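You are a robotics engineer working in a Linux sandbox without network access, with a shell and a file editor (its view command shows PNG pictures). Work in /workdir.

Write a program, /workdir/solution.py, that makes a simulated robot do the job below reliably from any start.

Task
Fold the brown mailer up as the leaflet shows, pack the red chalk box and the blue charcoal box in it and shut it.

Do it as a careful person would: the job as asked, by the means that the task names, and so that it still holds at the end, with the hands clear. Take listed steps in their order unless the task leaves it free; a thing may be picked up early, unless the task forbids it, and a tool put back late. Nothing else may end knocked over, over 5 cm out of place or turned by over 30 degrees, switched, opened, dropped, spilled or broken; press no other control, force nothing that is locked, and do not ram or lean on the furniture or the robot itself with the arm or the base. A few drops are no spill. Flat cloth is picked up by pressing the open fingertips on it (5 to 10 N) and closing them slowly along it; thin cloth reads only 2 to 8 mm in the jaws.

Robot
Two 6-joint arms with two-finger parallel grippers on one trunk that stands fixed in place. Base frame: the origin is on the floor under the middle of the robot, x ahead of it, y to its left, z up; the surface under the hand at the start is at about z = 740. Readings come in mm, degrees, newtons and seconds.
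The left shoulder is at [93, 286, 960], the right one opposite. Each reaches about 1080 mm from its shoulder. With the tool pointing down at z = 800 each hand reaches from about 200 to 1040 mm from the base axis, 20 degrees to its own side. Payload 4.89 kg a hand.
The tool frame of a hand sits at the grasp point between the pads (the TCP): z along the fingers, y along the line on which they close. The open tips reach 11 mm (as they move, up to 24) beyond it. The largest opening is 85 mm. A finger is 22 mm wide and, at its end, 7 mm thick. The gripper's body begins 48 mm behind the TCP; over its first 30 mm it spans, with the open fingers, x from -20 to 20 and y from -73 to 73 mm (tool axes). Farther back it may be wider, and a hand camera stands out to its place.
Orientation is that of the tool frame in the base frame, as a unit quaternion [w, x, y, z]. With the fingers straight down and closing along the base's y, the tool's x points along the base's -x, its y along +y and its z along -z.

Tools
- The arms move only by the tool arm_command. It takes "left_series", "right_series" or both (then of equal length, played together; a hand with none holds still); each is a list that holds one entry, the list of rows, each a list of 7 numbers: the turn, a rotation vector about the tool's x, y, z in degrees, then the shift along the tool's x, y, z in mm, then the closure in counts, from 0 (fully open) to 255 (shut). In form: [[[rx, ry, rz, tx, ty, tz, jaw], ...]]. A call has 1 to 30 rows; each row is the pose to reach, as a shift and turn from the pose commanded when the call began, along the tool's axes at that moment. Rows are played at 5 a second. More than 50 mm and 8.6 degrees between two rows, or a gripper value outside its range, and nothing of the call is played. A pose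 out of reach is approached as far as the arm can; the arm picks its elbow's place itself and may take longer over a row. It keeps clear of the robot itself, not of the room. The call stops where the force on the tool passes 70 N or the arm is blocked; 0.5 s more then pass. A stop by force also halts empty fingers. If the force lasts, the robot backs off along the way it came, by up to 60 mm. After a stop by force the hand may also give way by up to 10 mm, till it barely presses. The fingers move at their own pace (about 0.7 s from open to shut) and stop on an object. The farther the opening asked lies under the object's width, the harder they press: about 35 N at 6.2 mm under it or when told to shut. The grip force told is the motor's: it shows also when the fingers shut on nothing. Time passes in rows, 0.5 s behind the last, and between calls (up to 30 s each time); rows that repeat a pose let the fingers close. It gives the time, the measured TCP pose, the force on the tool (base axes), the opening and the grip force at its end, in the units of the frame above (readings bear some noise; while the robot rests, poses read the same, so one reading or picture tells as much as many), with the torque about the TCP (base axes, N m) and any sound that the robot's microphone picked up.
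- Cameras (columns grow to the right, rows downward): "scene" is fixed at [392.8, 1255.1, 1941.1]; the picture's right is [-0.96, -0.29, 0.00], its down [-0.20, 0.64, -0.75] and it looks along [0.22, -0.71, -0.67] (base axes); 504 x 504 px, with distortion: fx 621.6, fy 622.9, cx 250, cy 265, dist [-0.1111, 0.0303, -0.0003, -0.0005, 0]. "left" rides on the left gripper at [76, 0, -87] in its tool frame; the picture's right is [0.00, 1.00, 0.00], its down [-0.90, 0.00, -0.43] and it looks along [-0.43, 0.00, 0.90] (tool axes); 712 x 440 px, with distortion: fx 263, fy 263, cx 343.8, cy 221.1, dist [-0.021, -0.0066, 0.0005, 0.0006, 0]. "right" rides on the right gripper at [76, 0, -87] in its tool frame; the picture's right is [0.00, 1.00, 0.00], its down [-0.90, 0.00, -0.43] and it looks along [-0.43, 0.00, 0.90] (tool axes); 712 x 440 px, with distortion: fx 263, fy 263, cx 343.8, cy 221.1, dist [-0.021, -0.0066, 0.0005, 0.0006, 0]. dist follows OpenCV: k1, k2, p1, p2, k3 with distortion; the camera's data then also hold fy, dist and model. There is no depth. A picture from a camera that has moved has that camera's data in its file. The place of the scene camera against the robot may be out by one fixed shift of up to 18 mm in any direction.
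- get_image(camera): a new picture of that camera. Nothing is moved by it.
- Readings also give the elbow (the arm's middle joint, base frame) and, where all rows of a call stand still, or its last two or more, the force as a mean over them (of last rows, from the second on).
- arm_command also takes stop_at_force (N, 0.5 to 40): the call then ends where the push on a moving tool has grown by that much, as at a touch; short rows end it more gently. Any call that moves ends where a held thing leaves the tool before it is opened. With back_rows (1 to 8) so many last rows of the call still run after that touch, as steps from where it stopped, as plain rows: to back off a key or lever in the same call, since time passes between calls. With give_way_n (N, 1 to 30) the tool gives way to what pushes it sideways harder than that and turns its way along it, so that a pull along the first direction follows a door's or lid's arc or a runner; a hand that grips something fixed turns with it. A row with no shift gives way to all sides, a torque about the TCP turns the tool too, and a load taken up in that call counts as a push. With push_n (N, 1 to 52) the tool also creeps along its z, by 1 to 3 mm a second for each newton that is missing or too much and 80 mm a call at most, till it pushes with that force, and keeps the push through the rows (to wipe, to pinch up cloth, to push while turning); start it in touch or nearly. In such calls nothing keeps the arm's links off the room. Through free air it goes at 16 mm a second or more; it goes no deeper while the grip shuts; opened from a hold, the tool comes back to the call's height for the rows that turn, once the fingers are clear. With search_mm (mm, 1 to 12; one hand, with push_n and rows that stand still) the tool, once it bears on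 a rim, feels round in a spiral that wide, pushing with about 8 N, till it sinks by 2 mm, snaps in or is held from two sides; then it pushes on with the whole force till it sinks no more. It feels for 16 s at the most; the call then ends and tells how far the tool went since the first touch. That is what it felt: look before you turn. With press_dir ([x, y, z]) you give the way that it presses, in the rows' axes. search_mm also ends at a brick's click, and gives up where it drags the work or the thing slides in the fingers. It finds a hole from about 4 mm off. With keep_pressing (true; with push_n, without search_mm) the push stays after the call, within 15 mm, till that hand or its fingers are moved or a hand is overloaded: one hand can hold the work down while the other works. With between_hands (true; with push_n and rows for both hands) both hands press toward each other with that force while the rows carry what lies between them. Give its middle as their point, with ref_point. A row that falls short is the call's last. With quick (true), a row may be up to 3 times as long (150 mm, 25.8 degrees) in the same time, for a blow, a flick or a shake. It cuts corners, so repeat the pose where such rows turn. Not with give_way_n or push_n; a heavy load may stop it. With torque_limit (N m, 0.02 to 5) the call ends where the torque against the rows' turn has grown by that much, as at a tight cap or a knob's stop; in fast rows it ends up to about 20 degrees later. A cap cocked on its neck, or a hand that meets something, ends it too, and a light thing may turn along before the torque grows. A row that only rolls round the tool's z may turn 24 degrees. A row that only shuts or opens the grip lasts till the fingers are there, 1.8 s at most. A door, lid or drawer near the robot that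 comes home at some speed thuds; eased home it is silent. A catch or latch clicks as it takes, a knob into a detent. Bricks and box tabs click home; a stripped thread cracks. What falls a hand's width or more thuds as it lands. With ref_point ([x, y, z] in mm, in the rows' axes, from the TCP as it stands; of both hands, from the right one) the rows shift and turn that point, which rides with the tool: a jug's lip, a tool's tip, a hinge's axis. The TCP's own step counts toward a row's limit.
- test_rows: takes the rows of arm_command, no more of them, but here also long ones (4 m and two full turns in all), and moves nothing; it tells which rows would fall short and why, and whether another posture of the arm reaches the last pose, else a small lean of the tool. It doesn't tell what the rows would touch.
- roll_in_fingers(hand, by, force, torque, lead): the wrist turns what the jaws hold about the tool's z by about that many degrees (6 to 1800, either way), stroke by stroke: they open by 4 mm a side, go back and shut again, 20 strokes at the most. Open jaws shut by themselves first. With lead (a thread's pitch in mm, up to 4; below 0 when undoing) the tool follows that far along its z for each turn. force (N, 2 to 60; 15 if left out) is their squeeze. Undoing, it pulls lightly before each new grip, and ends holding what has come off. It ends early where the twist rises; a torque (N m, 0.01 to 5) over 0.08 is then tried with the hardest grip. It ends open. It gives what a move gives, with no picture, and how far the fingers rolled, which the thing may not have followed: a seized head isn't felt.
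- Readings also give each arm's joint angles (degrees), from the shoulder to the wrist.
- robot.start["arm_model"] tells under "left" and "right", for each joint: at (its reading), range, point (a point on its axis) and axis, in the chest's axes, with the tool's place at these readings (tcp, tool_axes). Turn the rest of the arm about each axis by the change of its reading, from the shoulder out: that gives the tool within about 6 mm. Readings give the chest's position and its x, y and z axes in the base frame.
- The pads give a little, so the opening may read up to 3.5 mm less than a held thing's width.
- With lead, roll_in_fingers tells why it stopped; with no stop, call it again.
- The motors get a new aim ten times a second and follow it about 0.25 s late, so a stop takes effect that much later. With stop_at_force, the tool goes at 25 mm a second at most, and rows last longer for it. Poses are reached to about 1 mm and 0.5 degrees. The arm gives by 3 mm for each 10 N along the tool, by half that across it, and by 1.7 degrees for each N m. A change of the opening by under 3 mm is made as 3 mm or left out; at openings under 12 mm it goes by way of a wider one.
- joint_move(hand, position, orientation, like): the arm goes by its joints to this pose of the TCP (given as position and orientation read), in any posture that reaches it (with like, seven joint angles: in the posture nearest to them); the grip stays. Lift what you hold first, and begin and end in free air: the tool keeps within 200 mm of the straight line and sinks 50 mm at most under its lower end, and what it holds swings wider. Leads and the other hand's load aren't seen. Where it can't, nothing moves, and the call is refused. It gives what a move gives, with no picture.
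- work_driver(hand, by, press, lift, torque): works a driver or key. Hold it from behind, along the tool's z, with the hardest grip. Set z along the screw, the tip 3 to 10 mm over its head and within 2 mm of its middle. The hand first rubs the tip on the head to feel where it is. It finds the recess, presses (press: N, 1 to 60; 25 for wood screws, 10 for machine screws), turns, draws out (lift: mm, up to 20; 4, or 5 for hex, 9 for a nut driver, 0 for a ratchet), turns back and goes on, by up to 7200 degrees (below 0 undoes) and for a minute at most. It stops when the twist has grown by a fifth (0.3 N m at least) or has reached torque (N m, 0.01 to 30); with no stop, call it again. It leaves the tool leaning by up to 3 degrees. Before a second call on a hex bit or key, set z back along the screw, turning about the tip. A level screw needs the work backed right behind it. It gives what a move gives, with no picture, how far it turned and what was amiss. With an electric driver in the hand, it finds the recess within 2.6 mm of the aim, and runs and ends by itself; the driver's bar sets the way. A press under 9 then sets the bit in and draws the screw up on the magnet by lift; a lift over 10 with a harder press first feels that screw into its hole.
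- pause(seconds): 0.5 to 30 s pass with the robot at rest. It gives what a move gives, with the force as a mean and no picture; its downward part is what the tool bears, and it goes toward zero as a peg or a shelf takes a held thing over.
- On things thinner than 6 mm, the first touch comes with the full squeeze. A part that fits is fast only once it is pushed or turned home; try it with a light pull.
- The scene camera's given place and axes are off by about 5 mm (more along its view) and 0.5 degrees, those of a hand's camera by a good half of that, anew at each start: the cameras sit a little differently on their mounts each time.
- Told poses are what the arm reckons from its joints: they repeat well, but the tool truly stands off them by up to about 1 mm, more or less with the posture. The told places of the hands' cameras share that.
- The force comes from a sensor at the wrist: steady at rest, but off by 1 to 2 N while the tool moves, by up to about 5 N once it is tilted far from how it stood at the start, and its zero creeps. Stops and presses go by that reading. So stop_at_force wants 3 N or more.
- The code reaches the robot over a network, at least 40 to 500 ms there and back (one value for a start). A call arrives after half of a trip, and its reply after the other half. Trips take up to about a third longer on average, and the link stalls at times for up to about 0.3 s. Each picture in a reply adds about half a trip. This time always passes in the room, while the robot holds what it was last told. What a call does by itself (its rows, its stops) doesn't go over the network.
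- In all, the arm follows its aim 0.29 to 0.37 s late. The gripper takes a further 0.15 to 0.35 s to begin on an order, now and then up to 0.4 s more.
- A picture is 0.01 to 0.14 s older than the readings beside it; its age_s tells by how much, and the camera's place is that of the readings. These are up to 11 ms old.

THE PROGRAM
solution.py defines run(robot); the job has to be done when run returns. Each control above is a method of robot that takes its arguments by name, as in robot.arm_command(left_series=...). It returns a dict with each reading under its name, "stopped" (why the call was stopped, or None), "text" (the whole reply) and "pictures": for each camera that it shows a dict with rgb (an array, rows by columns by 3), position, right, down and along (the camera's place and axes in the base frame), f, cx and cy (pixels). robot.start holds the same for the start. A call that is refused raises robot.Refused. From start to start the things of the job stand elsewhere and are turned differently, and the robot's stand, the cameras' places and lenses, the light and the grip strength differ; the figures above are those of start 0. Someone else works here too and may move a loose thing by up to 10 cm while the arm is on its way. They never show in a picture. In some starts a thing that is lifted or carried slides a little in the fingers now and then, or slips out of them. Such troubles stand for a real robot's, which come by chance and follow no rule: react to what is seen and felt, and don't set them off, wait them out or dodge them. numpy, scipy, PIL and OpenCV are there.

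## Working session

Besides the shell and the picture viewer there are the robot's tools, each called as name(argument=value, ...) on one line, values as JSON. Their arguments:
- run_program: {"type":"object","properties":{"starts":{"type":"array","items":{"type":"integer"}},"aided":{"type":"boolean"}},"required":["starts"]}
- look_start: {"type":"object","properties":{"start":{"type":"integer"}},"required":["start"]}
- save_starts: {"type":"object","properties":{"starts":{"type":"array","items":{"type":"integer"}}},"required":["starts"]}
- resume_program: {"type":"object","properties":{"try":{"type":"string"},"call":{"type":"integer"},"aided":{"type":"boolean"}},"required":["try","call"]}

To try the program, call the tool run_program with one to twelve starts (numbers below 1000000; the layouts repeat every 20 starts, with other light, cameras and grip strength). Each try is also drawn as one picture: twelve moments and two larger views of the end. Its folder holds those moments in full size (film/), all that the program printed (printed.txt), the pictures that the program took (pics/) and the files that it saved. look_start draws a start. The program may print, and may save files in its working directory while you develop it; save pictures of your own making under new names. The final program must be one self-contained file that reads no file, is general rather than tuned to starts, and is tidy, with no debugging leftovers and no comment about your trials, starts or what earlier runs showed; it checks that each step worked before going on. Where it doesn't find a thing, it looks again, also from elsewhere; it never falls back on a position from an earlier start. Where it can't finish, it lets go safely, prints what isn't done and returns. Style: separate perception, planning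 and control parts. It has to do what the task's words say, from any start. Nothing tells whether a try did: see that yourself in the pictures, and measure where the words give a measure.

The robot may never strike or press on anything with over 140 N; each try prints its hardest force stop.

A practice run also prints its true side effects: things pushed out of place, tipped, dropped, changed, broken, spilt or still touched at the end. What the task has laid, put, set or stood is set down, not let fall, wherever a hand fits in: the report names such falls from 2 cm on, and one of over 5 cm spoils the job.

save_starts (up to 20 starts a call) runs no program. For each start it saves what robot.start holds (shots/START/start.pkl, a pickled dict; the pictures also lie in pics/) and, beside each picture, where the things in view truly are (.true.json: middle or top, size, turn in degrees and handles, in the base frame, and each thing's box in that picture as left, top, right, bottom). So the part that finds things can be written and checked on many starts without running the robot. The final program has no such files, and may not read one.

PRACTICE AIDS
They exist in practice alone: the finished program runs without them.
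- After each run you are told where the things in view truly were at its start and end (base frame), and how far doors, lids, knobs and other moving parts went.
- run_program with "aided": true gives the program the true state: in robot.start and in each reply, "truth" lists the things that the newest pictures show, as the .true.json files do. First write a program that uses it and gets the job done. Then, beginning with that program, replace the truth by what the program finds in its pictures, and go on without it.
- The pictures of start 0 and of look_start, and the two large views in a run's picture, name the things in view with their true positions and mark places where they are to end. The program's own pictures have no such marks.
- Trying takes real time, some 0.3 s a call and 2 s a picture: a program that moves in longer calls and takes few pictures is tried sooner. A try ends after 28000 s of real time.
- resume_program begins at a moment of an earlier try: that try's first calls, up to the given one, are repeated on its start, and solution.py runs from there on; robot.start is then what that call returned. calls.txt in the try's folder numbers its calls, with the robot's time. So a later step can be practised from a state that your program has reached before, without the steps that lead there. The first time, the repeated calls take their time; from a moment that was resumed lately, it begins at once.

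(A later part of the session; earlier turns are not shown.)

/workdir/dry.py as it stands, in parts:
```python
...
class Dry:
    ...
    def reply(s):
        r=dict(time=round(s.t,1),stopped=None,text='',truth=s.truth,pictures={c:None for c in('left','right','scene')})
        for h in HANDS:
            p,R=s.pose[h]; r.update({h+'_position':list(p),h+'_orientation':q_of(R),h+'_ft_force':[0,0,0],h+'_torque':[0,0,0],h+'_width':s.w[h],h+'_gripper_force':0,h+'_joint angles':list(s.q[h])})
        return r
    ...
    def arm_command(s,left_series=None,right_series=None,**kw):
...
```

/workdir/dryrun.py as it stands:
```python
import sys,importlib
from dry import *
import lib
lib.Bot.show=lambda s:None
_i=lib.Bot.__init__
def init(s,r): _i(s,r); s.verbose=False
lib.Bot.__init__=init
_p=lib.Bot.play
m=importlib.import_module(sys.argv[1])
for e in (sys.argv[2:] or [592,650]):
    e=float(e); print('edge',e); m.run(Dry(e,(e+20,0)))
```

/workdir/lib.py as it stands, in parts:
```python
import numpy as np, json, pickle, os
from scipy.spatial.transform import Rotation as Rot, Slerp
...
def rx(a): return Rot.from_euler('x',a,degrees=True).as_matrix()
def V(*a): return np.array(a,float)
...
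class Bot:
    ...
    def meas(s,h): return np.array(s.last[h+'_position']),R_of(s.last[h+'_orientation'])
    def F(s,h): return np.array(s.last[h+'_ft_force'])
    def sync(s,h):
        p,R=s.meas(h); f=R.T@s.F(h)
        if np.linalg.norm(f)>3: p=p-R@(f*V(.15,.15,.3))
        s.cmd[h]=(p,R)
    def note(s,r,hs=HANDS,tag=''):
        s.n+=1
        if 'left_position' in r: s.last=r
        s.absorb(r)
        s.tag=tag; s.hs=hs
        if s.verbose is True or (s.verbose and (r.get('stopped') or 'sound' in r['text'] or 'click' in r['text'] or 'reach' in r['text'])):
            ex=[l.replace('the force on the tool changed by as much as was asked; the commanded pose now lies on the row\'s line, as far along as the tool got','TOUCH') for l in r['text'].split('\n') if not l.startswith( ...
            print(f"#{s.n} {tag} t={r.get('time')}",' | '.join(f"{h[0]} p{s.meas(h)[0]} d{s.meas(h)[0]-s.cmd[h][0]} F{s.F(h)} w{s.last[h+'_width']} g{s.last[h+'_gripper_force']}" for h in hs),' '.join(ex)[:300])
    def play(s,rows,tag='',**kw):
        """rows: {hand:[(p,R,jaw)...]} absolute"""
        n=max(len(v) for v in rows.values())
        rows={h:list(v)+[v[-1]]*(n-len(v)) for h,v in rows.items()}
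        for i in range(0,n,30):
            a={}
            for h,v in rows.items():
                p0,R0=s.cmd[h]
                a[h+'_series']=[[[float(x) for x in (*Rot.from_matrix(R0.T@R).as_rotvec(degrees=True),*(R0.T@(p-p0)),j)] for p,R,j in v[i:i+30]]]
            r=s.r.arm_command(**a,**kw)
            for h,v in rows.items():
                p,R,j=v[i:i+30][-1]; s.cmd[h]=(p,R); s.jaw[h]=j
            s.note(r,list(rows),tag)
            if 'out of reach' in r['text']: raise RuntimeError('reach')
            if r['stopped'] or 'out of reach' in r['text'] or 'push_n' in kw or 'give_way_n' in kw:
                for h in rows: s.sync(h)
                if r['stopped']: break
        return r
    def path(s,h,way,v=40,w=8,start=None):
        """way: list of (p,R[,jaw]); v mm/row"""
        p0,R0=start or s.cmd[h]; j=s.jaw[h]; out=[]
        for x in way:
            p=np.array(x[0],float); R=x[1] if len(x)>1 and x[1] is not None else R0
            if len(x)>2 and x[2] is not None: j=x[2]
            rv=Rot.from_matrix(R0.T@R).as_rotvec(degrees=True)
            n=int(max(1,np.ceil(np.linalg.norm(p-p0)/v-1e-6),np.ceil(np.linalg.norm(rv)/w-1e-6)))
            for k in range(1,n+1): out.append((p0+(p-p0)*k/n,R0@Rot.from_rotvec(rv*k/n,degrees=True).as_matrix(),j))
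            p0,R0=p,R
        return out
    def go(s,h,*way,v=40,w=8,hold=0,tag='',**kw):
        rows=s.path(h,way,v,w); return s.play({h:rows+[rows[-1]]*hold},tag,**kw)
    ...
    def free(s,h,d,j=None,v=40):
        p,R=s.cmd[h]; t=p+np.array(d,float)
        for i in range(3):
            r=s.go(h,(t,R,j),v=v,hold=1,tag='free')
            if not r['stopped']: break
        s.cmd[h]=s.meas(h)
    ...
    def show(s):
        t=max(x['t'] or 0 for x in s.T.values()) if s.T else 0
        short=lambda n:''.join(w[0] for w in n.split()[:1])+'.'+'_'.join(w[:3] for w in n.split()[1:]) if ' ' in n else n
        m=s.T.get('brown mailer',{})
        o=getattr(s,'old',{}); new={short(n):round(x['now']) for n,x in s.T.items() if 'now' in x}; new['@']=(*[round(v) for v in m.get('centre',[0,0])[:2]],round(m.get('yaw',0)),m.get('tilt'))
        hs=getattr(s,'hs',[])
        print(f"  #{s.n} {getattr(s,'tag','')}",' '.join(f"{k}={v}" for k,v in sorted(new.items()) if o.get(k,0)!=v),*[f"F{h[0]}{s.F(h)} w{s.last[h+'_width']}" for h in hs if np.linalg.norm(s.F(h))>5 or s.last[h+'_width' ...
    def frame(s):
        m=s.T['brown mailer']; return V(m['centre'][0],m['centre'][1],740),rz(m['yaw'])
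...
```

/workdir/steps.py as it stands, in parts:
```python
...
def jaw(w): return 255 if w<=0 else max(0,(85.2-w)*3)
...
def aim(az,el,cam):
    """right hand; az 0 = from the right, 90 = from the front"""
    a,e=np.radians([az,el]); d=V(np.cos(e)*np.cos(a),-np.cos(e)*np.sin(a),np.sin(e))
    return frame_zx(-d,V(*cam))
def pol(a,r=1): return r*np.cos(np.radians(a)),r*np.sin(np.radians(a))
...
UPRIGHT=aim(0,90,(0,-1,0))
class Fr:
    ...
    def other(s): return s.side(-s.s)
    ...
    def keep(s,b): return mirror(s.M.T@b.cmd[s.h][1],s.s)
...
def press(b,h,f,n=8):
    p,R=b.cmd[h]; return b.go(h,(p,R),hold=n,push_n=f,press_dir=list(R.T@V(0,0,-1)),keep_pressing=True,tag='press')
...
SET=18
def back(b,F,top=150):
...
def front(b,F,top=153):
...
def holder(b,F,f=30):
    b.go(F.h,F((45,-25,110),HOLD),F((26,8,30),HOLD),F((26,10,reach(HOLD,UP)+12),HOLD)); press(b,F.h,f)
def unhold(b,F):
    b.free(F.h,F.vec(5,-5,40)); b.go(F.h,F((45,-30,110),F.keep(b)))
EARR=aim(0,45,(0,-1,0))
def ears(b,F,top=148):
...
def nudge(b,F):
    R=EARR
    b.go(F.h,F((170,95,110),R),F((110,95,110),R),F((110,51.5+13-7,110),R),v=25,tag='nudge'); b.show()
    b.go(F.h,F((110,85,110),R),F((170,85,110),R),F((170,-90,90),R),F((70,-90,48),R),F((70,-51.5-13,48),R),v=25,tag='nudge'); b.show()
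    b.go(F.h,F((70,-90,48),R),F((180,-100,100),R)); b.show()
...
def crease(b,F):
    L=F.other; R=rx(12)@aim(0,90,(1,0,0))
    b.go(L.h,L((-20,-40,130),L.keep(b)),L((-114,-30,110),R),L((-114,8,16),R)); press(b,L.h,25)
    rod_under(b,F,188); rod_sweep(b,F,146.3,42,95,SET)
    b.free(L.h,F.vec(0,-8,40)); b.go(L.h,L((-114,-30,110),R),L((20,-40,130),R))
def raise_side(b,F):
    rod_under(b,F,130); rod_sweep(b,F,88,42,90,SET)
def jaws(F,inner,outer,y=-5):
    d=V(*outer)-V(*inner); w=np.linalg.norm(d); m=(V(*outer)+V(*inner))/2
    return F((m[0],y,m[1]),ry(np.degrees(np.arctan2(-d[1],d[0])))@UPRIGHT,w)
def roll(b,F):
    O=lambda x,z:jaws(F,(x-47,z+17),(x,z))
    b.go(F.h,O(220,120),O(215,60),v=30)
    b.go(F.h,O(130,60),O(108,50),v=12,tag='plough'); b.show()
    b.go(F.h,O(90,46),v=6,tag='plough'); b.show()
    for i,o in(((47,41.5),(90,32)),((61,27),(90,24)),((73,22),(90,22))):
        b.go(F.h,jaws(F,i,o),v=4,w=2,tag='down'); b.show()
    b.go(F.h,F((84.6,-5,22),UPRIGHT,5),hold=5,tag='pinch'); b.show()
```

```bash
cd /workdir
python - <<'E'
s=open('lib.py').read()
a=s.index("    def play(s,rows"); e=s.index("    def path(s,h")
s=s[:a]+'''    def play(s,rows,tag='',**kw):
        """rows: {hand:[(p,R,jaw)...]} absolute"""
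        n=max(len(v) for v in rows.values())
        rows={h:list(v)+[v[-1]]*(n-len(v)) for h,v in rows.items()}
        i=0; tries=0
        while i<n:
            a={}
            for h,v in rows.items():
                p0,R0=s.cmd[h]
                a[h+'_series']=[[[float(x) for x in (*Rot.from_matrix(R0.T@R).as_rotvec(degrees=True),*(R0.T@(p-p0)),j)] for p,R,j in v[i:i+30]]]
            r=s.r.arm_command(**a,**kw)
            for h,v in rows.items():
                p,R,j=v[i:i+30][-1]; s.cmd[h]=(p,R); s.jaw[h]=j
            s.note(r,list(rows),tag)
            if 'out of reach' in r['text']: raise RuntimeError('reach')
            if r['stopped'] and 'left the tool' in r['text'] and tries<6:
                for h in rows: s.cmd[h]=s.meas(h)
                k=int(re.search(r'row (\\d+)',r['text']).group(1)); i+=k-1; tries+=1
                rows={h:v[:i]+s.path(h,[v[i]])+v[i+1:] for h,v in rows.items()}; n=max(len(v) for v in rows.values())
                rows={h:list(v)+[v[-1]]*(n-len(v)) for h,v in rows.items()}
                continue
            if r['stopped'] or 'push_n' in kw or 'give_way_n' in kw:
                for h in rows: s.sync(h)
                if r['stopped']: break
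            i+=30
        return r
'''+s[e:]
s=s.replace("import numpy as np, json","import numpy as np, re, json")
s=s.replace("(r.get('stopped') or 'sound' in r['text'] or 'click' in r['text'] or 'reach' in r['text'])","((r.get('stopped') and 'left the tool' not in r['text']) or r.get('heard') or 'reach' in r['text'])")
open('lib.py','w').write(s)
s=open('steps.py').read()
a=s.index("def roll(b,F):")
s=s[:a]+'''def roll(b,F):
    O=lambda x,z:jaws(F,(x-47,z+17),(x,z))
    b.go(F.h,O(220,120),O(215,60),v=30)
    b.go(F.h,O(130,60),O(108,50),O(90,46),v=10,tag='plough'); b.show()
    b.go(F.h,*[jaws(F,i,o) for i,o in(((47,41.5),(90,32)),((61,27),(90,24)),((73,22),(90,22)))],v=3,w=1.5,tag='down'); b.show()
    b.go(F.h,F((84.6,-5,22),UPRIGHT,7),hold=8,tag='pinch'); b.show()
    b.go(F.h,F((84.6,-5,22),UPRIGHT,26),hold=3); b.go(F.h,F((84.6,-5,78),UPRIGHT,26),F((83,-5,78),UPRIGHT,0),F((83,-5,66),UPRIGHT,0),hold=4)
    p,R=b.cmd[F.h]; b.go(F.h,(p,R),hold=14,push_n=15,tag='click'); b.show(); b.free(F.h,(0,0,30))
GRIP=rx(22)@UPRIGHT
def grab(b,F):
    b.go(F.h,F((84.6,-50,120),GRIP,34),F((84.6,-12,28),GRIP,34),v=25); b.go(F.h,F((84.6,-12,28),GRIP,7),hold=6,tag='grab'); b.show()
def letgo(b,F):
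    b.go(F.h,F((84.6,-12,28),GRIP,34),hold=3); b.go(F.h,F((84.6,-50,120),GRIP,34))
def wing(b,F,top=146):
    R=EARR
    def P(a,z=103):
        r,off=(41,-11) if a<=90 else (np.interp(a,[90,125],[19,36]),11)
        x,y=pol(a,r); nx,ny=pol(a-90,1.5)
        yw=np.interp(a,[0,30,100,145],[54,50,53,57])
        return F((77+x+nx+5,yw-y-ny-off,z),R)
    b.go(F.h,F((190,-50,140),F.keep(b)),F((190,20,130),R),F((170,85,120),R),F((123,85,103),R))
    b.go(F.h,*[P(a) for a in np.linspace(0,45,5)],tag='wing'); b.show()
    b.go(F.h,*[P(a) for a in np.linspace(50,top,11)],hold=15,tag='wing'); b.show()
    b.go(F.h,*[P(a) for a in np.linspace(top,90,4)],F((125,20,112),R),F((180,0,140),R)); b.show()
def lid_pt(a,t,u=99.5,r=0):
    """lid angle a (0 upright, 90 shut), tuck angle t"""
    c,s_=pol(a); c2,s2=pol(a+t); return 53-u*s_-r*s2,59.5+u*c+r*c2
def tuck(b,F,lid=-68,top=140):
    R0=aim(0,90,(1,0,0))
    def P(a,t,w=0): y,z=lid_pt(a,t,r=26); return F((10,y,z),rx(a+t)@R0,w)
    y,z=lid_pt(-1,0,r=26)
    b.go(F.h,F((180,0,240),F.keep(b)),F((10,y,240),R0,50),P(-1,0,50)); b.go(F.h,P(-1,0,0),hold=6,tag='tuckgrip'); b.show()
    for k0,k1 in((0,.3),(.3,.65),(.65,1)):
        b.go(F.h,*[P(lid*k,top*k) for k in np.linspace(k0,k1,8)],hold=SET if k1==1 else 1,tag='tuck'); b.show()
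    b.go(F.h,*[P(a,t) for a,t in zip(np.linspace(lid,-37,8),np.linspace(top,80,8))],tag='back'); b.show()
    b.go(F.h,P(-37,80,30),hold=4); p,R=b.cmd[F.h]; b.go(F.h,(p-R[:,2]*70,R),F((150,-30,240),R0)); b.show()
'''
open('steps.py','w').write(s)
E
cat > whole.py <<'E'
from steps import *
def away(b,F): b.go(F.h,F((120,-50,150),F.keep(b)),F((200,-60,140),EARR))
def tray(b,F):
    L=F.other
    back(b,F); front(b,F); print('ears',b.n)
    holder(b,L); ears(b,F); unhold(b,L); away(b,L)
    holder(b,F); ears(b,L); unhold(b,F); print('sides',b.n); sides(b,F)
def sides(b,F):
    L=F.other
    crease(b,L); holder(b,F); raise_side(b,L); unhold(b,F); away(b,F)
    b.go(L.h,L((210,-70,150),EARR)); crease(b,F); rolls(b,F)
def rolls(b,F):
    L=F.other
    holder(b,L); nudge(b,F); raise_side(b,F); print('roll',b.n); roll(b,F)
    unhold(b,L); b.go(L.h,L((60,-50,150),L.keep(b)),L((200,-30,150),UPRIGHT)); grab(b,F); roll(b,L)
def shift(b,F,dy):
    G=Fr(F.c+F.M@V(0,dy,0),F.M,F.s); p,R=b.cmd[F.h]; b.go(F.h,(p+G.c-F.c,R),v=15,tag='shift'); b.show(); return G
def lidprep(b,F):
    b.go('left',F.other((150,-40,130),UPRIGHT)); F=shift(b,F,60); L=F.other; print('wings',b.n)
    wing(b,L); b.go(L.h,L((180,-50,140),EARR)); grab(b,L); letgo(b,F); wing(b,F); print('tuck',b.n); tuck(b,F)
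    return F
def run(robot):
    b=Bot(robot); F=Fr(*b.frame()); tray(b,F); lidprep(b,F)
E
python dryrun.py whole
```

```text
edge 592.0
ears 16
sides 39
  !! call 40 {'hands': (13.9, 'knuckle-', 'block', 12)}
  !! call 41 {'hands': (13.9, 'knuckle-', 'block', 0)}
  !! call 43 {'hands': (10.1, 'pad-', 'spring+', 14)}
  !! call 44 {'hands': (10.1, 'pad-', 'spring+', 0)}
  !! call 61 {'hands': (10.1, 'spring-', 'pad+', 14)}
  !! call 62 {'hands': (10.1, 'spring-', 'pad+', 0)}
roll 74
wings 97
tuck 110
  !! call 115 {'hands': (9.4, 'coupler-', 'body', 8)}
  !! call 116 {'hands': (9.4, 'coupler-', 'body', 0)}
edge 650.0
ears 16
sides 39
  !! call 40 {'hands': (13.9, 'knuckle-', 'block', 12)}
  !! call 41 {'hands': (13.9, 'knuckle-', 'block', 0)}
  !! call 43 {'hands': (10.1, 'pad-', 'spring+', 14)}
  !! call 44 {'hands': (10.1, 'pad-', 'spring+', 0)}
  !! call 61 {'hands': (10.1, 'spring-', 'pad+', 14)}
  !! call 62 {'hands': (10.1, 'spring-', 'pad+', 0)}
roll 74
wings 97
tuck 110
  !! call 115 {'hands': (9.4, 'coupler-', 'body', 8)}
  !! call 116 {'hands': (9.4, 'coupler-', 'body', 0)}
```

```bash
cd /workdir && ls && cat lib.py
```

```text
__pycache__
dry.py
dryrun.py
geo.py
lib.py
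mont.py
pics
runs
shots
solution.py
start0
steps.py
tmp
whole.py
import numpy as np, re, json, pickle, os
from scipy.spatial.transform import Rotation as Rot, Slerp
np.set_printoptions(precision=1,suppress=True,linewidth=200)
def R_of(q): return Rot.from_quat([q[1],q[2],q[3],q[0]]).as_matrix()
def q_of(R):
    x,y,z,w=Rot.from_matrix(R).as_quat(); return [float(w),float(x),float(y),float(z)]
DOWN=np.diag([-1.,1,-1])
def rz(a): return Rot.from_euler('z',a,degrees=True).as_matrix()
def ry(a): return Rot.from_euler('y',a,degrees=True).as_matrix()
def rx(a): return Rot.from_euler('x',a,degrees=True).as_matrix()
def V(*a): return np.array(a,float)
def unit(v): v=np.array(v,float); return v/np.linalg.norm(v)
def ang(R): return np.degrees(np.linalg.norm(Rot.from_matrix(R).as_rotvec()))
HANDS=('left','right')
SKIP=('time','chest','left_','right_','left joints','right joints')
class Bot:
    def __init__(s,robot):
        s.r=robot; s.last=robot.start; s.cmd={}; s.jaw={}; s.T={}; s.verbose=True; s.n=0
        for h in HANDS:
            s.sync(h); w=s.last[h+'_width']; s.jaw[h]=0 if w>84 else (255 if w<2 else (85-w)*3)
        s.absorb(robot.start)
    def absorb(s,r):
        t=r.get('truth')
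        if t:
            if isinstance(t,dict): t=t['things']
            for x in t: s.T[x["name"].replace("brown mailer ","")]=dict(x,t=s.n)
    def meas(s,h): return np.array(s.last[h+'_position']),R_of(s.last[h+'_orientation'])
    def F(s,h): return np.array(s.last[h+'_ft_force'])
    def sync(s,h):
        p,R=s.meas(h); f=R.T@s.F(h)
        if np.linalg.norm(f)>3: p=p-R@(f*V(.15,.15,.3))
        s.cmd[h]=(p,R)
    def note(s,r,hs=HANDS,tag=''):
        s.n+=1
        if 'left_position' in r: s.last=r
        s.absorb(r)
        s.tag=tag; s.hs=hs
        if s.verbose is True or (s.verbose and ((r.get('stopped') and 'left the tool' not in r['text']) or r.get('heard') or 'reach' in r['text'])):
            ex=[l.replace('the force on the tool changed by as much as was asked; the commanded pose now lies on the row\'s line, as far along as the tool got','TOUCH') for l in r['text'].split('\n') if not l.startswith(SKIP)]
            print(f"#{s.n} {tag} t={r.get('time')}",' | '.join(f"{h[0]} p{s.meas(h)[0]} d{s.meas(h)[0]-s.cmd[h][0]} F{s.F(h)} w{s.last[h+'_width']} g{s.last[h+'_gripper_force']}" for h in hs),' '.join(ex)[:300])
    def play(s,rows,tag='',**kw):
        """rows: {hand:[(p,R,jaw)...]} absolute"""
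        n=max(len(v) for v in rows.values())
        rows={h:list(v)+[v[-1]]*(n-len(v)) for h,v in rows.items()}
        i=0; tries=0
        while i<n:
            a={}
            for h,v in rows.items():
                p0,R0=s.cmd[h]
                a[h+'_series']=[[[float(x) for x in (*Rot.from_matrix(R0.T@R).as_rotvec(degrees=True),*(R0.T@(p-p0)),j)] for p,R,j in v[i:i+30]]]
            r=s.r.arm_command(**a,**kw)
            for h,v in rows.items():
                p,R,j=v[i:i+30][-1]; s.cmd[h]=(p,R); s.jaw[h]=j
            s.note(r,list(rows),tag)
            if 'out of reach' in r['text']: raise RuntimeError('reach')
            if r['stopped'] and 'left the tool' in r['text'] and tries<6:
                for h in rows: s.cmd[h]=s.meas(h)
                k=int(re.search(r'row (\d+)',r['text']).group(1)); i+=k-1; tries+=1
                rows={h:v[:i]+s.path(h,[v[i]])+v[i+1:] for h,v in rows.items()}; n=max(len(v) for v in rows.values())
                rows={h:list(v)+[v[-1]]*(n-len(v)) for h,v in rows.items()}
                continue
            if r['stopped'] or 'push_n' in kw or 'give_way_n' in kw:
                for h in rows: s.sync(h)
                if r['stopped']: break
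            i+=30
        return r
    def path(s,h,way,v=40,w=8,start=None):
        """way: list of (p,R[,jaw]); v mm/row"""
        p0,R0=start or s.cmd[h]; j=s.jaw[h]; out=[]
        for x in way:
            p=np.array(x[0],float); R=x[1] if len(x)>1 and x[1] is not None else R0
            if len(x)>2 and x[2] is not None: j=x[2]
            rv=Rot.from_matrix(R0.T@R).as_rotvec(degrees=True)
            n=int(max(1,np.ceil(np.linalg.norm(p-p0)/v-1e-6),np.ceil(np.linalg.norm(rv)/w-1e-6)))
            for k in range(1,n+1): out.append((p0+(p-p0)*k/n,R0@Rot.from_rotvec(rv*k/n,degrees=True).as_matrix(),j))
            p0,R0=p,R
        return out
    def go(s,h,*way,v=40,w=8,hold=0,tag='',**kw):
        rows=s.path(h,way,v,w); return s.play({h:rows+[rows[-1]]*hold},tag,**kw)
    def go2(s,l,r,v=40,w=8,hold=0,tag='',**kw):
        a=s.path('left',l,v,w); b=s.path('right',r,v,w)
        return s.play({'left':a+[a[-1]]*hold,'right':b+[b[-1]]*hold},tag,**kw)
    def free(s,h,d,j=None,v=40):
        p,R=s.cmd[h]; t=p+np.array(d,float)
        for i in range(3):
            r=s.go(h,(t,R,j),v=v,hold=1,tag='free')
            if not r['stopped']: break
        s.cmd[h]=s.meas(h)
    def grip(s,h,j,n=4): p,R=s.cmd[h]; return s.play({h:[(p,R,j)]*n},'grip')
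    def look(s,*cams,show=True):
        out=[]
        for c in cams:
            r=s.r.get_image(camera=c); s.n+=1; s.absorb(r); out.append(r['pictures'][c])
        if show: s.show()
        return out
    def show(s):
        t=max(x['t'] or 0 for x in s.T.values()) if s.T else 0
        short=lambda n:''.join(w[0] for w in n.split()[:1])+'.'+'_'.join(w[:3] for w in n.split()[1:]) if ' ' in n else n
        m=s.T.get('brown mailer',{})
        o=getattr(s,'old',{}); new={short(n):round(x['now']) for n,x in s.T.items() if 'now' in x}; new['@']=(*[round(v) for v in m.get('centre',[0,0])[:2]],round(m.get('yaw',0)),m.get('tilt'))
        hs=getattr(s,'hs',[])
        print(f"  #{s.n} {getattr(s,'tag','')}",' '.join(f"{k}={v}" for k,v in sorted(new.items()) if o.get(k,0)!=v),*[f"F{h[0]}{s.F(h)} w{s.last[h+'_width']}" for h in hs if np.linalg.norm(s.F(h))>5 or s.last[h+'_width']>1]); s.old=new
    def frame(s):
        m=s.T['brown mailer']; return V(m['centre'][0],m['centre'][1],740),rz(m['yaw'])
def frame_zx(z,x):
    z=unit(z); x=unit(x-z*(x@z)); return np.column_stack([x,np.cross(z,x),z])
UP=V(0,0,1)
def pusher(H,u,w,L,th,eps,k=15,half=11,tip=23.7,cam=1,t=1.5):
    """pose of shut fingers pushing a panel (hinge H, flat direction u, up w, length L) at angle th; finger elevation eps"""
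    d=lambda a:u*np.cos(np.radians(a))+w*np.sin(np.radians(a))
    n=d(eps+90); out=d(th-90)*t
    if th<=eps: c=H+d(th)*L+out-d(eps)*k-n*half
    elif th<=eps+90: c=H+d(th)*(L-k)+out-n*half
    else: c=H+d(th)*(L-k-2*half)+out+n*half
    R=frame_zx(-d(eps),n*cam)
    return c+d(eps)*tip,R
def drag(b,h,c0,yaw0,c1,yaw1,R=None,f=15):
    R=rz(yaw0+90)@DOWN if R is None else R
    b.go(h,(c0+V(0,0,100),R,0),(c0+V(0,0,18),R))
    b.go(h,(c0+V(0,0,18),R),hold=6,push_n=f)
    z=b.cmd[h][0][2]
    b.go(h,(V(c1[0],c1[1],z),rz(yaw1-yaw0)@R),v=15,w=5,push_n=f)
    p=b.meas(h)[0]; b.go(h,(p+V(0,0,100),None))
def hold(b,h,tip,R,f=25,tipl=23.7,jaw=255,up=80):
    p=tip+V(0,0,10)-R@V(0,0,tipl)
    b.go(h,(p+V(0,0,up),R,jaw),(p,R))
    b.go(h,(p,R),hold=8,push_n=f,press_dir=list(R.T@V(0,0,-1)),keep_pressing=True)
```

```bash
cd /workdir && cat steps.py && cat whole.py && cat solution.py
```

```text
from lib import *
def tiplen(w): return np.sqrt(57.5**2-(w/2-5.7)**2)-33.5
def jaw(w): return 255 if w<=0 else max(0,(85.2-w)*3)
def mirror(R,s): return R if s>0 else np.diag([-1.,1,1])@R@np.diag([1.,-1,1])
def aim(az,el,cam):
    """right hand; az 0 = from the right, 90 = from the front"""
    a,e=np.radians([az,el]); d=V(np.cos(e)*np.cos(a),-np.cos(e)*np.sin(a),np.sin(e))
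    return frame_zx(-d,V(*cam))
def pol(a,r=1): return r*np.cos(np.radians(a)),r*np.sin(np.radians(a))
def reach(R,n): return 11*abs(R[:,0]@n)+7*abs(R[:,1]@n)
def touch(p,n,R): return V(*p)+V(*n)*(1.5+reach(R,V(*n)))
UPRIGHT=aim(0,90,(0,-1,0))
class Fr:
    def __init__(s,c,M,side=1): s.c,s.M,s.s=c,M,side; s.h=HN[side]; s.S=V(side,1,1)
    def side(s,k): return Fr(s.c,s.M,k)
    @property
    def other(s): return s.side(-s.s)
    def pt(s,*p): return s.c+s.M@(V(*p)*s.S)
    def vec(s,*p): return s.M@(V(*p)*s.S)
    def __call__(s,tip,R,w=0): Rw=s.M@mirror(R,s.s); return (s.pt(*tip)-Rw[:,2]*tiplen(w),Rw,jaw(w))
    def keep(s,b): return mirror(s.M.T@b.cmd[s.h][1],s.s)
HN={1:'right',-1:'left'}
def press(b,h,f,n=8):
    p,R=b.cmd[h]; return b.go(h,(p,R),hold=n,push_n=f,press_dir=list(R.T@V(0,0,-1)),keep_pressing=True,tag='press')
def slide(b,h,c0,yaw0,c1,yaw1,f=15):
    R=rz(yaw0+90)@DOWN
    b.go(h,(c0+V(0,0,100),R,0),(c0+V(0,0,18),R))
    b.go(h,(c0+V(0,0,18),R),hold=6,push_n=f)
    z=b.cmd[h][0][2]
    b.go(h,(V(c1[0],c1[1],z),rz(yaw1-yaw0)@R),v=15,w=5,push_n=f)
    b.free(h,(0,0,100))
SET=18
def back(b,F,top=150):
    L=F.other; RL=aim(90,18,(0,0,-1)); R=aim(0,28,(0,0,1)); d=reach(RL,UP)
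    b.go2([L((60,-120,200),RL),L((30,-92,d+20),RL)],[F((220,100,150),R),F((145,170,60),R),F((145,170,13),R)])
    b.go(L.h,L((30,-92,d+3-22),RL),v=6,hold=1,tag='seesaw')
    b.go(F.h,F((98,170,13),R),v=15,tag='under'); b.show()
    b.go(L.h,L((30,-92,d+30),RL),L((10,5,d+30),RL),L((10,5,d+12),RL),v=15)
    press(b,L.h,38)
    def P(a):
        r=np.interp(a,[90,125],[118,74]); x=np.interp(a,[100,125],[98,62]); y,z=pol(a,r); ny,nz=pol(a-90)
        return F(touch((x,51.5+y,z+1.5),(0,ny,nz),R),R)
    b.go(F.h,*[P(a) for a in np.linspace(18,130,16)],tag='back')
    b.go(F.h,*[P(a) for a in np.linspace(134,top,5)],hold=SET,tag='back'); b.show()
    b.go(F.h,*[P(a) for a in np.linspace(top-5,68,11)],F((220,110,120),R)); b.show()
    b.free(L.h,(0,0,40))
def front(b,F,top=153):
    L=F.other; H=aim(0,78,(0,-1,0))
    P=lambda th:pusher(F.pt(50,-51.5,1.5),F.vec(0,-1,0),UP,58,th,45 if th<100 else 45+(th-100)*.5,cam=-1,k=10)
    p,R=P(-14); u=F.vec(0,-30,0)
    b.go(L.h,L((45,-60,120),L.keep(b)),L((45,-30,100),H),L((45,5,40),H),L((45,14,14),H)); press(b,L.h,35)
    b.go(F.h,F((200,-100,150),F.M.T@R),(p+u+V(0,0,100),R,255),(p+u,R),(p,R))
    b.go(F.h,*[P(t) for t in np.linspace(-6,130,18)],tag='front')
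    b.go(F.h,*[P(t) for t in np.linspace(134,top,5)],hold=SET,tag='front'); b.show()
    b.go(F.h,*[P(t) for t in np.linspace(top-5,65,11)],F((80,-130,100),F.M.T@R)); b.show()
    b.free(L.h,(0,0,30))
HOLD=mirror(ry(-15)@rx(14)@mirror(UPRIGHT,-1)@rz(33),-1)
def holder(b,F,f=30):
    b.go(F.h,F((45,-25,110),HOLD),F((26,8,30),HOLD),F((26,10,reach(HOLD,UP)+12),HOLD)); press(b,F.h,f)
def unhold(b,F):
    b.free(F.h,F.vec(5,-5,40)); b.go(F.h,F((45,-30,110),F.keep(b)))
EARR=aim(0,45,(0,-1,0))
def ears(b,F,top=148):
    R=EARR
    b.go(F.h,F((200,-100,130),F.keep(b)),F((200,-100,110),R))
    for e in(-1,1):
        def P(a,z=20):
            r,off=(38,-11) if a<=90 else (np.interp(a,[90,125],[16,33]),11)
            x,y=pol(a,r); nx,ny=pol(a-90,1.5)
            yw=np.interp(a,[0,60,100,145],[54,51,52,56])
            return F((85+x+nx+5,e*(yw-y-ny-off),z),R)
        b.go(F.h,F((170,e*100,70),R),F((125,e*100,20),R))
        b.go(F.h,*[P(a) for a in np.linspace(0,top,15)],hold=15,tag='ear'); b.show()
        b.go(F.h,*[P(a) for a in np.linspace(top,90,4)],F((125,e*25,30),R),F((170,e*25,70),R))
    b.show()
def nudge(b,F):
    R=EARR
    b.go(F.h,F((170,95,110),R),F((110,95,110),R),F((110,51.5+13-7,110),R),v=25,tag='nudge'); b.show()
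    b.go(F.h,F((110,85,110),R),F((170,85,110),R),F((170,-90,90),R),F((70,-90,48),R),F((70,-51.5-13,48),R),v=25,tag='nudge'); b.show()
    b.go(F.h,F((70,-90,48),R),F((180,-100,100),R)); b.show()
ROD=aim(50,25,(0,0,-1))
def rod_under(b,F,x):
    b.go(F.h,F((200,-75,90),F.keep(b)),F((x+15,-75,60),ROD),F((x+10,-70,-24),ROD),F((x,-32,-24),ROD))
def rod_sweep(b,F,x0,r,top,hold):
    def P(a):
        x,z=pol(a,r); nx,nz=pol(a-90); return F(touch((x0+x,np.interp(a,[38,55],[-32,-10]),z+1.5),(nx,0,nz),ROD),ROD)
    b.go(F.h,*[P(a) for a in np.linspace(0,top,13)],v=12,hold=hold,tag='sweep'); b.show()
    b.go(F.h,*[P(a) for a in np.linspace(top-10,45,5)],F((x0+r+25,-70,30),ROD),F((210,-70,70),EARR)); b.show()
def crease(b,F):
    L=F.other; R=rx(12)@aim(0,90,(1,0,0))
    b.go(L.h,L((-20,-40,130),L.keep(b)),L((-114,-30,110),R),L((-114,8,16),R)); press(b,L.h,25)
    rod_under(b,F,188); rod_sweep(b,F,146.3,42,95,SET)
    b.free(L.h,F.vec(0,-8,40)); b.go(L.h,L((-114,-30,110),R),L((20,-40,130),R))
def raise_side(b,F):
    rod_under(b,F,130); rod_sweep(b,F,88,42,90,SET)
def jaws(F,inner,outer,y=-5):
    d=V(*outer)-V(*inner); w=np.linalg.norm(d); m=(V(*outer)+V(*inner))/2
    return F((m[0],y,m[1]),ry(np.degrees(np.arctan2(-d[1],d[0])))@UPRIGHT,w)
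def roll(b,F):
    O=lambda x,z:jaws(F,(x-47,z+17),(x,z))
    b.go(F.h,O(220,120),O(215,60),v=30)
    b.go(F.h,O(130,60),O(108,50),O(90,46),v=10,tag='plough'); b.show()
    b.go(F.h,*[jaws(F,i,o) for i,o in(((47,41.5),(90,32)),((61,27),(90,24)),((73,22),(90,22)))],v=3,w=1.5,tag='down'); b.show()
    b.go(F.h,F((84.6,-5,22),UPRIGHT,7),hold=8,tag='pinch'); b.show()
    b.go(F.h,F((84.6,-5,22),UPRIGHT,26),hold=3); b.go(F.h,F((84.6,-5,78),UPRIGHT,26),F((83,-5,78),UPRIGHT,0),F((83,-5,66),UPRIGHT,0),hold=4)
    p,R=b.cmd[F.h]; b.go(F.h,(p,R),hold=14,push_n=15,tag='click'); b.show(); b.free(F.h,(0,0,30))
GRIP=rx(22)@UPRIGHT
def grab(b,F):
    b.go(F.h,F((84.6,-50,120),GRIP,34),F((84.6,-12,28),GRIP,34),v=25); b.go(F.h,F((84.6,-12,28),GRIP,7),hold=6,tag='grab'); b.show()
def letgo(b,F):
    b.go(F.h,F((84.6,-12,28),GRIP,34),hold=3); b.go(F.h,F((84.6,-50,120),GRIP,34))
def wing(b,F,top=146):
    R=EARR
    def P(a,z=103):
        r,off=(41,-11) if a<=90 else (np.interp(a,[90,125],[19,36]),11)
        x,y=pol(a,r); nx,ny=pol(a-90,1.5)
        yw=np.interp(a,[0,30,100,145],[54,50,53,57])
        return F((77+x+nx+5,yw-y-ny-off,z),R)
    b.go(F.h,F((190,-50,140),F.keep(b)),F((190,20,130),R),F((170,85,120),R),F((123,85,103),R))
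    b.go(F.h,*[P(a) for a in np.linspace(0,45,5)],tag='wing'); b.show()
    b.go(F.h,*[P(a) for a in np.linspace(50,top,11)],hold=15,tag='wing'); b.show()
    b.go(F.h,*[P(a) for a in np.linspace(top,90,4)],F((125,20,112),R),F((180,0,140),R)); b.show()
def lid_pt(a,t,u=99.5,r=0):
    """lid angle a (0 upright, 90 shut), tuck angle t"""
    c,s_=pol(a); c2,s2=pol(a+t); return 53-u*s_-r*s2,59.5+u*c+r*c2
def tuck(b,F,lid=-68,top=140):
    R0=aim(0,90,(1,0,0))
    def P(a,t,w=0): y,z=lid_pt(a,t,r=26); return F((10,y,z),rx(a+t)@R0,w)
    y,z=lid_pt(-1,0,r=26)
    b.go(F.h,F((180,0,240),F.keep(b)),F((10,y,240),R0,50),P(-1,0,50)); b.go(F.h,P(-1,0,0),hold=6,tag='tuckgrip'); b.show()
    for k0,k1 in((0,.3),(.3,.65),(.65,1)):
        b.go(F.h,*[P(lid*k,top*k) for k in np.linspace(k0,k1,8)],hold=SET if k1==1 else 1,tag='tuck'); b.show()
    b.go(F.h,*[P(a,t) for a,t in zip(np.linspace(lid,-37,8),np.linspace(top,80,8))],tag='back'); b.show()
    b.go(F.h,P(-37,80,30),hold=4); p,R=b.cmd[F.h]; b.go(F.h,(p-R[:,2]*70,R),F((150,-30,240),R0)); b.show()
from steps import *
def away(b,F): b.go(F.h,F((120,-50,150),F.keep(b)),F((200,-60,140),EARR))
def tray(b,F):
    L=F.other
    back(b,F); front(b,F); print('ears',b.n)
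    holder(b,L); ears(b,F); unhold(b,L); away(b,L)
    holder(b,F); ears(b,L); unhold(b,F); print('sides',b.n); sides(b,F)
def sides(b,F):
    L=F.other
    crease(b,L); holder(b,F); raise_side(b,L); unhold(b,F); away(b,F)
    b.go(L.h,L((210,-70,150),EARR)); crease(b,F); rolls(b,F)
def rolls(b,F):
    L=F.other
    holder(b,L); nudge(b,F); raise_side(b,F); print('roll',b.n); roll(b,F)
    unhold(b,L); b.go(L.h,L((60,-50,150),L.keep(b)),L((200,-30,150),UPRIGHT)); grab(b,F); roll(b,L)
def shift(b,F,dy):
    G=Fr(F.c+F.M@V(0,dy,0),F.M,F.s); p,R=b.cmd[F.h]; b.go(F.h,(p+G.c-F.c,R),v=15,tag='shift'); b.show(); return G
def lidprep(b,F):
    b.go('left',F.other((150,-40,130),UPRIGHT)); F=shift(b,F,60); L=F.other; print('wings',b.n)
    wing(b,L); b.go(L.h,L((180,-50,140),EARR)); grab(b,L); letgo(b,F); wing(b,F); print('tuck',b.n); tuck(b,F)
    return F
def run(robot):
    b=Bot(robot); F=Fr(*b.frame()); tray(b,F); lidprep(b,F)
import sys; sys.path.insert(0,'/workdir')
from whole import *
def run(robot):
    b=Bot(robot); b.look('left'); b.verbose=2
    F=Fr(*b.frame()); L=F.other
    b.go('left',L((83,-5,100),UPRIGHT,0),L((83,-5,68),UPRIGHT,0),hold=3)
    for f in(4,8,15,25,35):
        p,R=b.cmd['left']; r=b.go('left',(p,R),hold=10,push_n=f); b.show(); print(f,b.meas('left')[0],b.T['left wall top']['now'],[l for l in r['text'].split('\n') if not l.startswith(SKIP)],[k for k in r if not k.startswith(SKIP)])
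    b.free('left',(0,0,60)); b.look('left')
```

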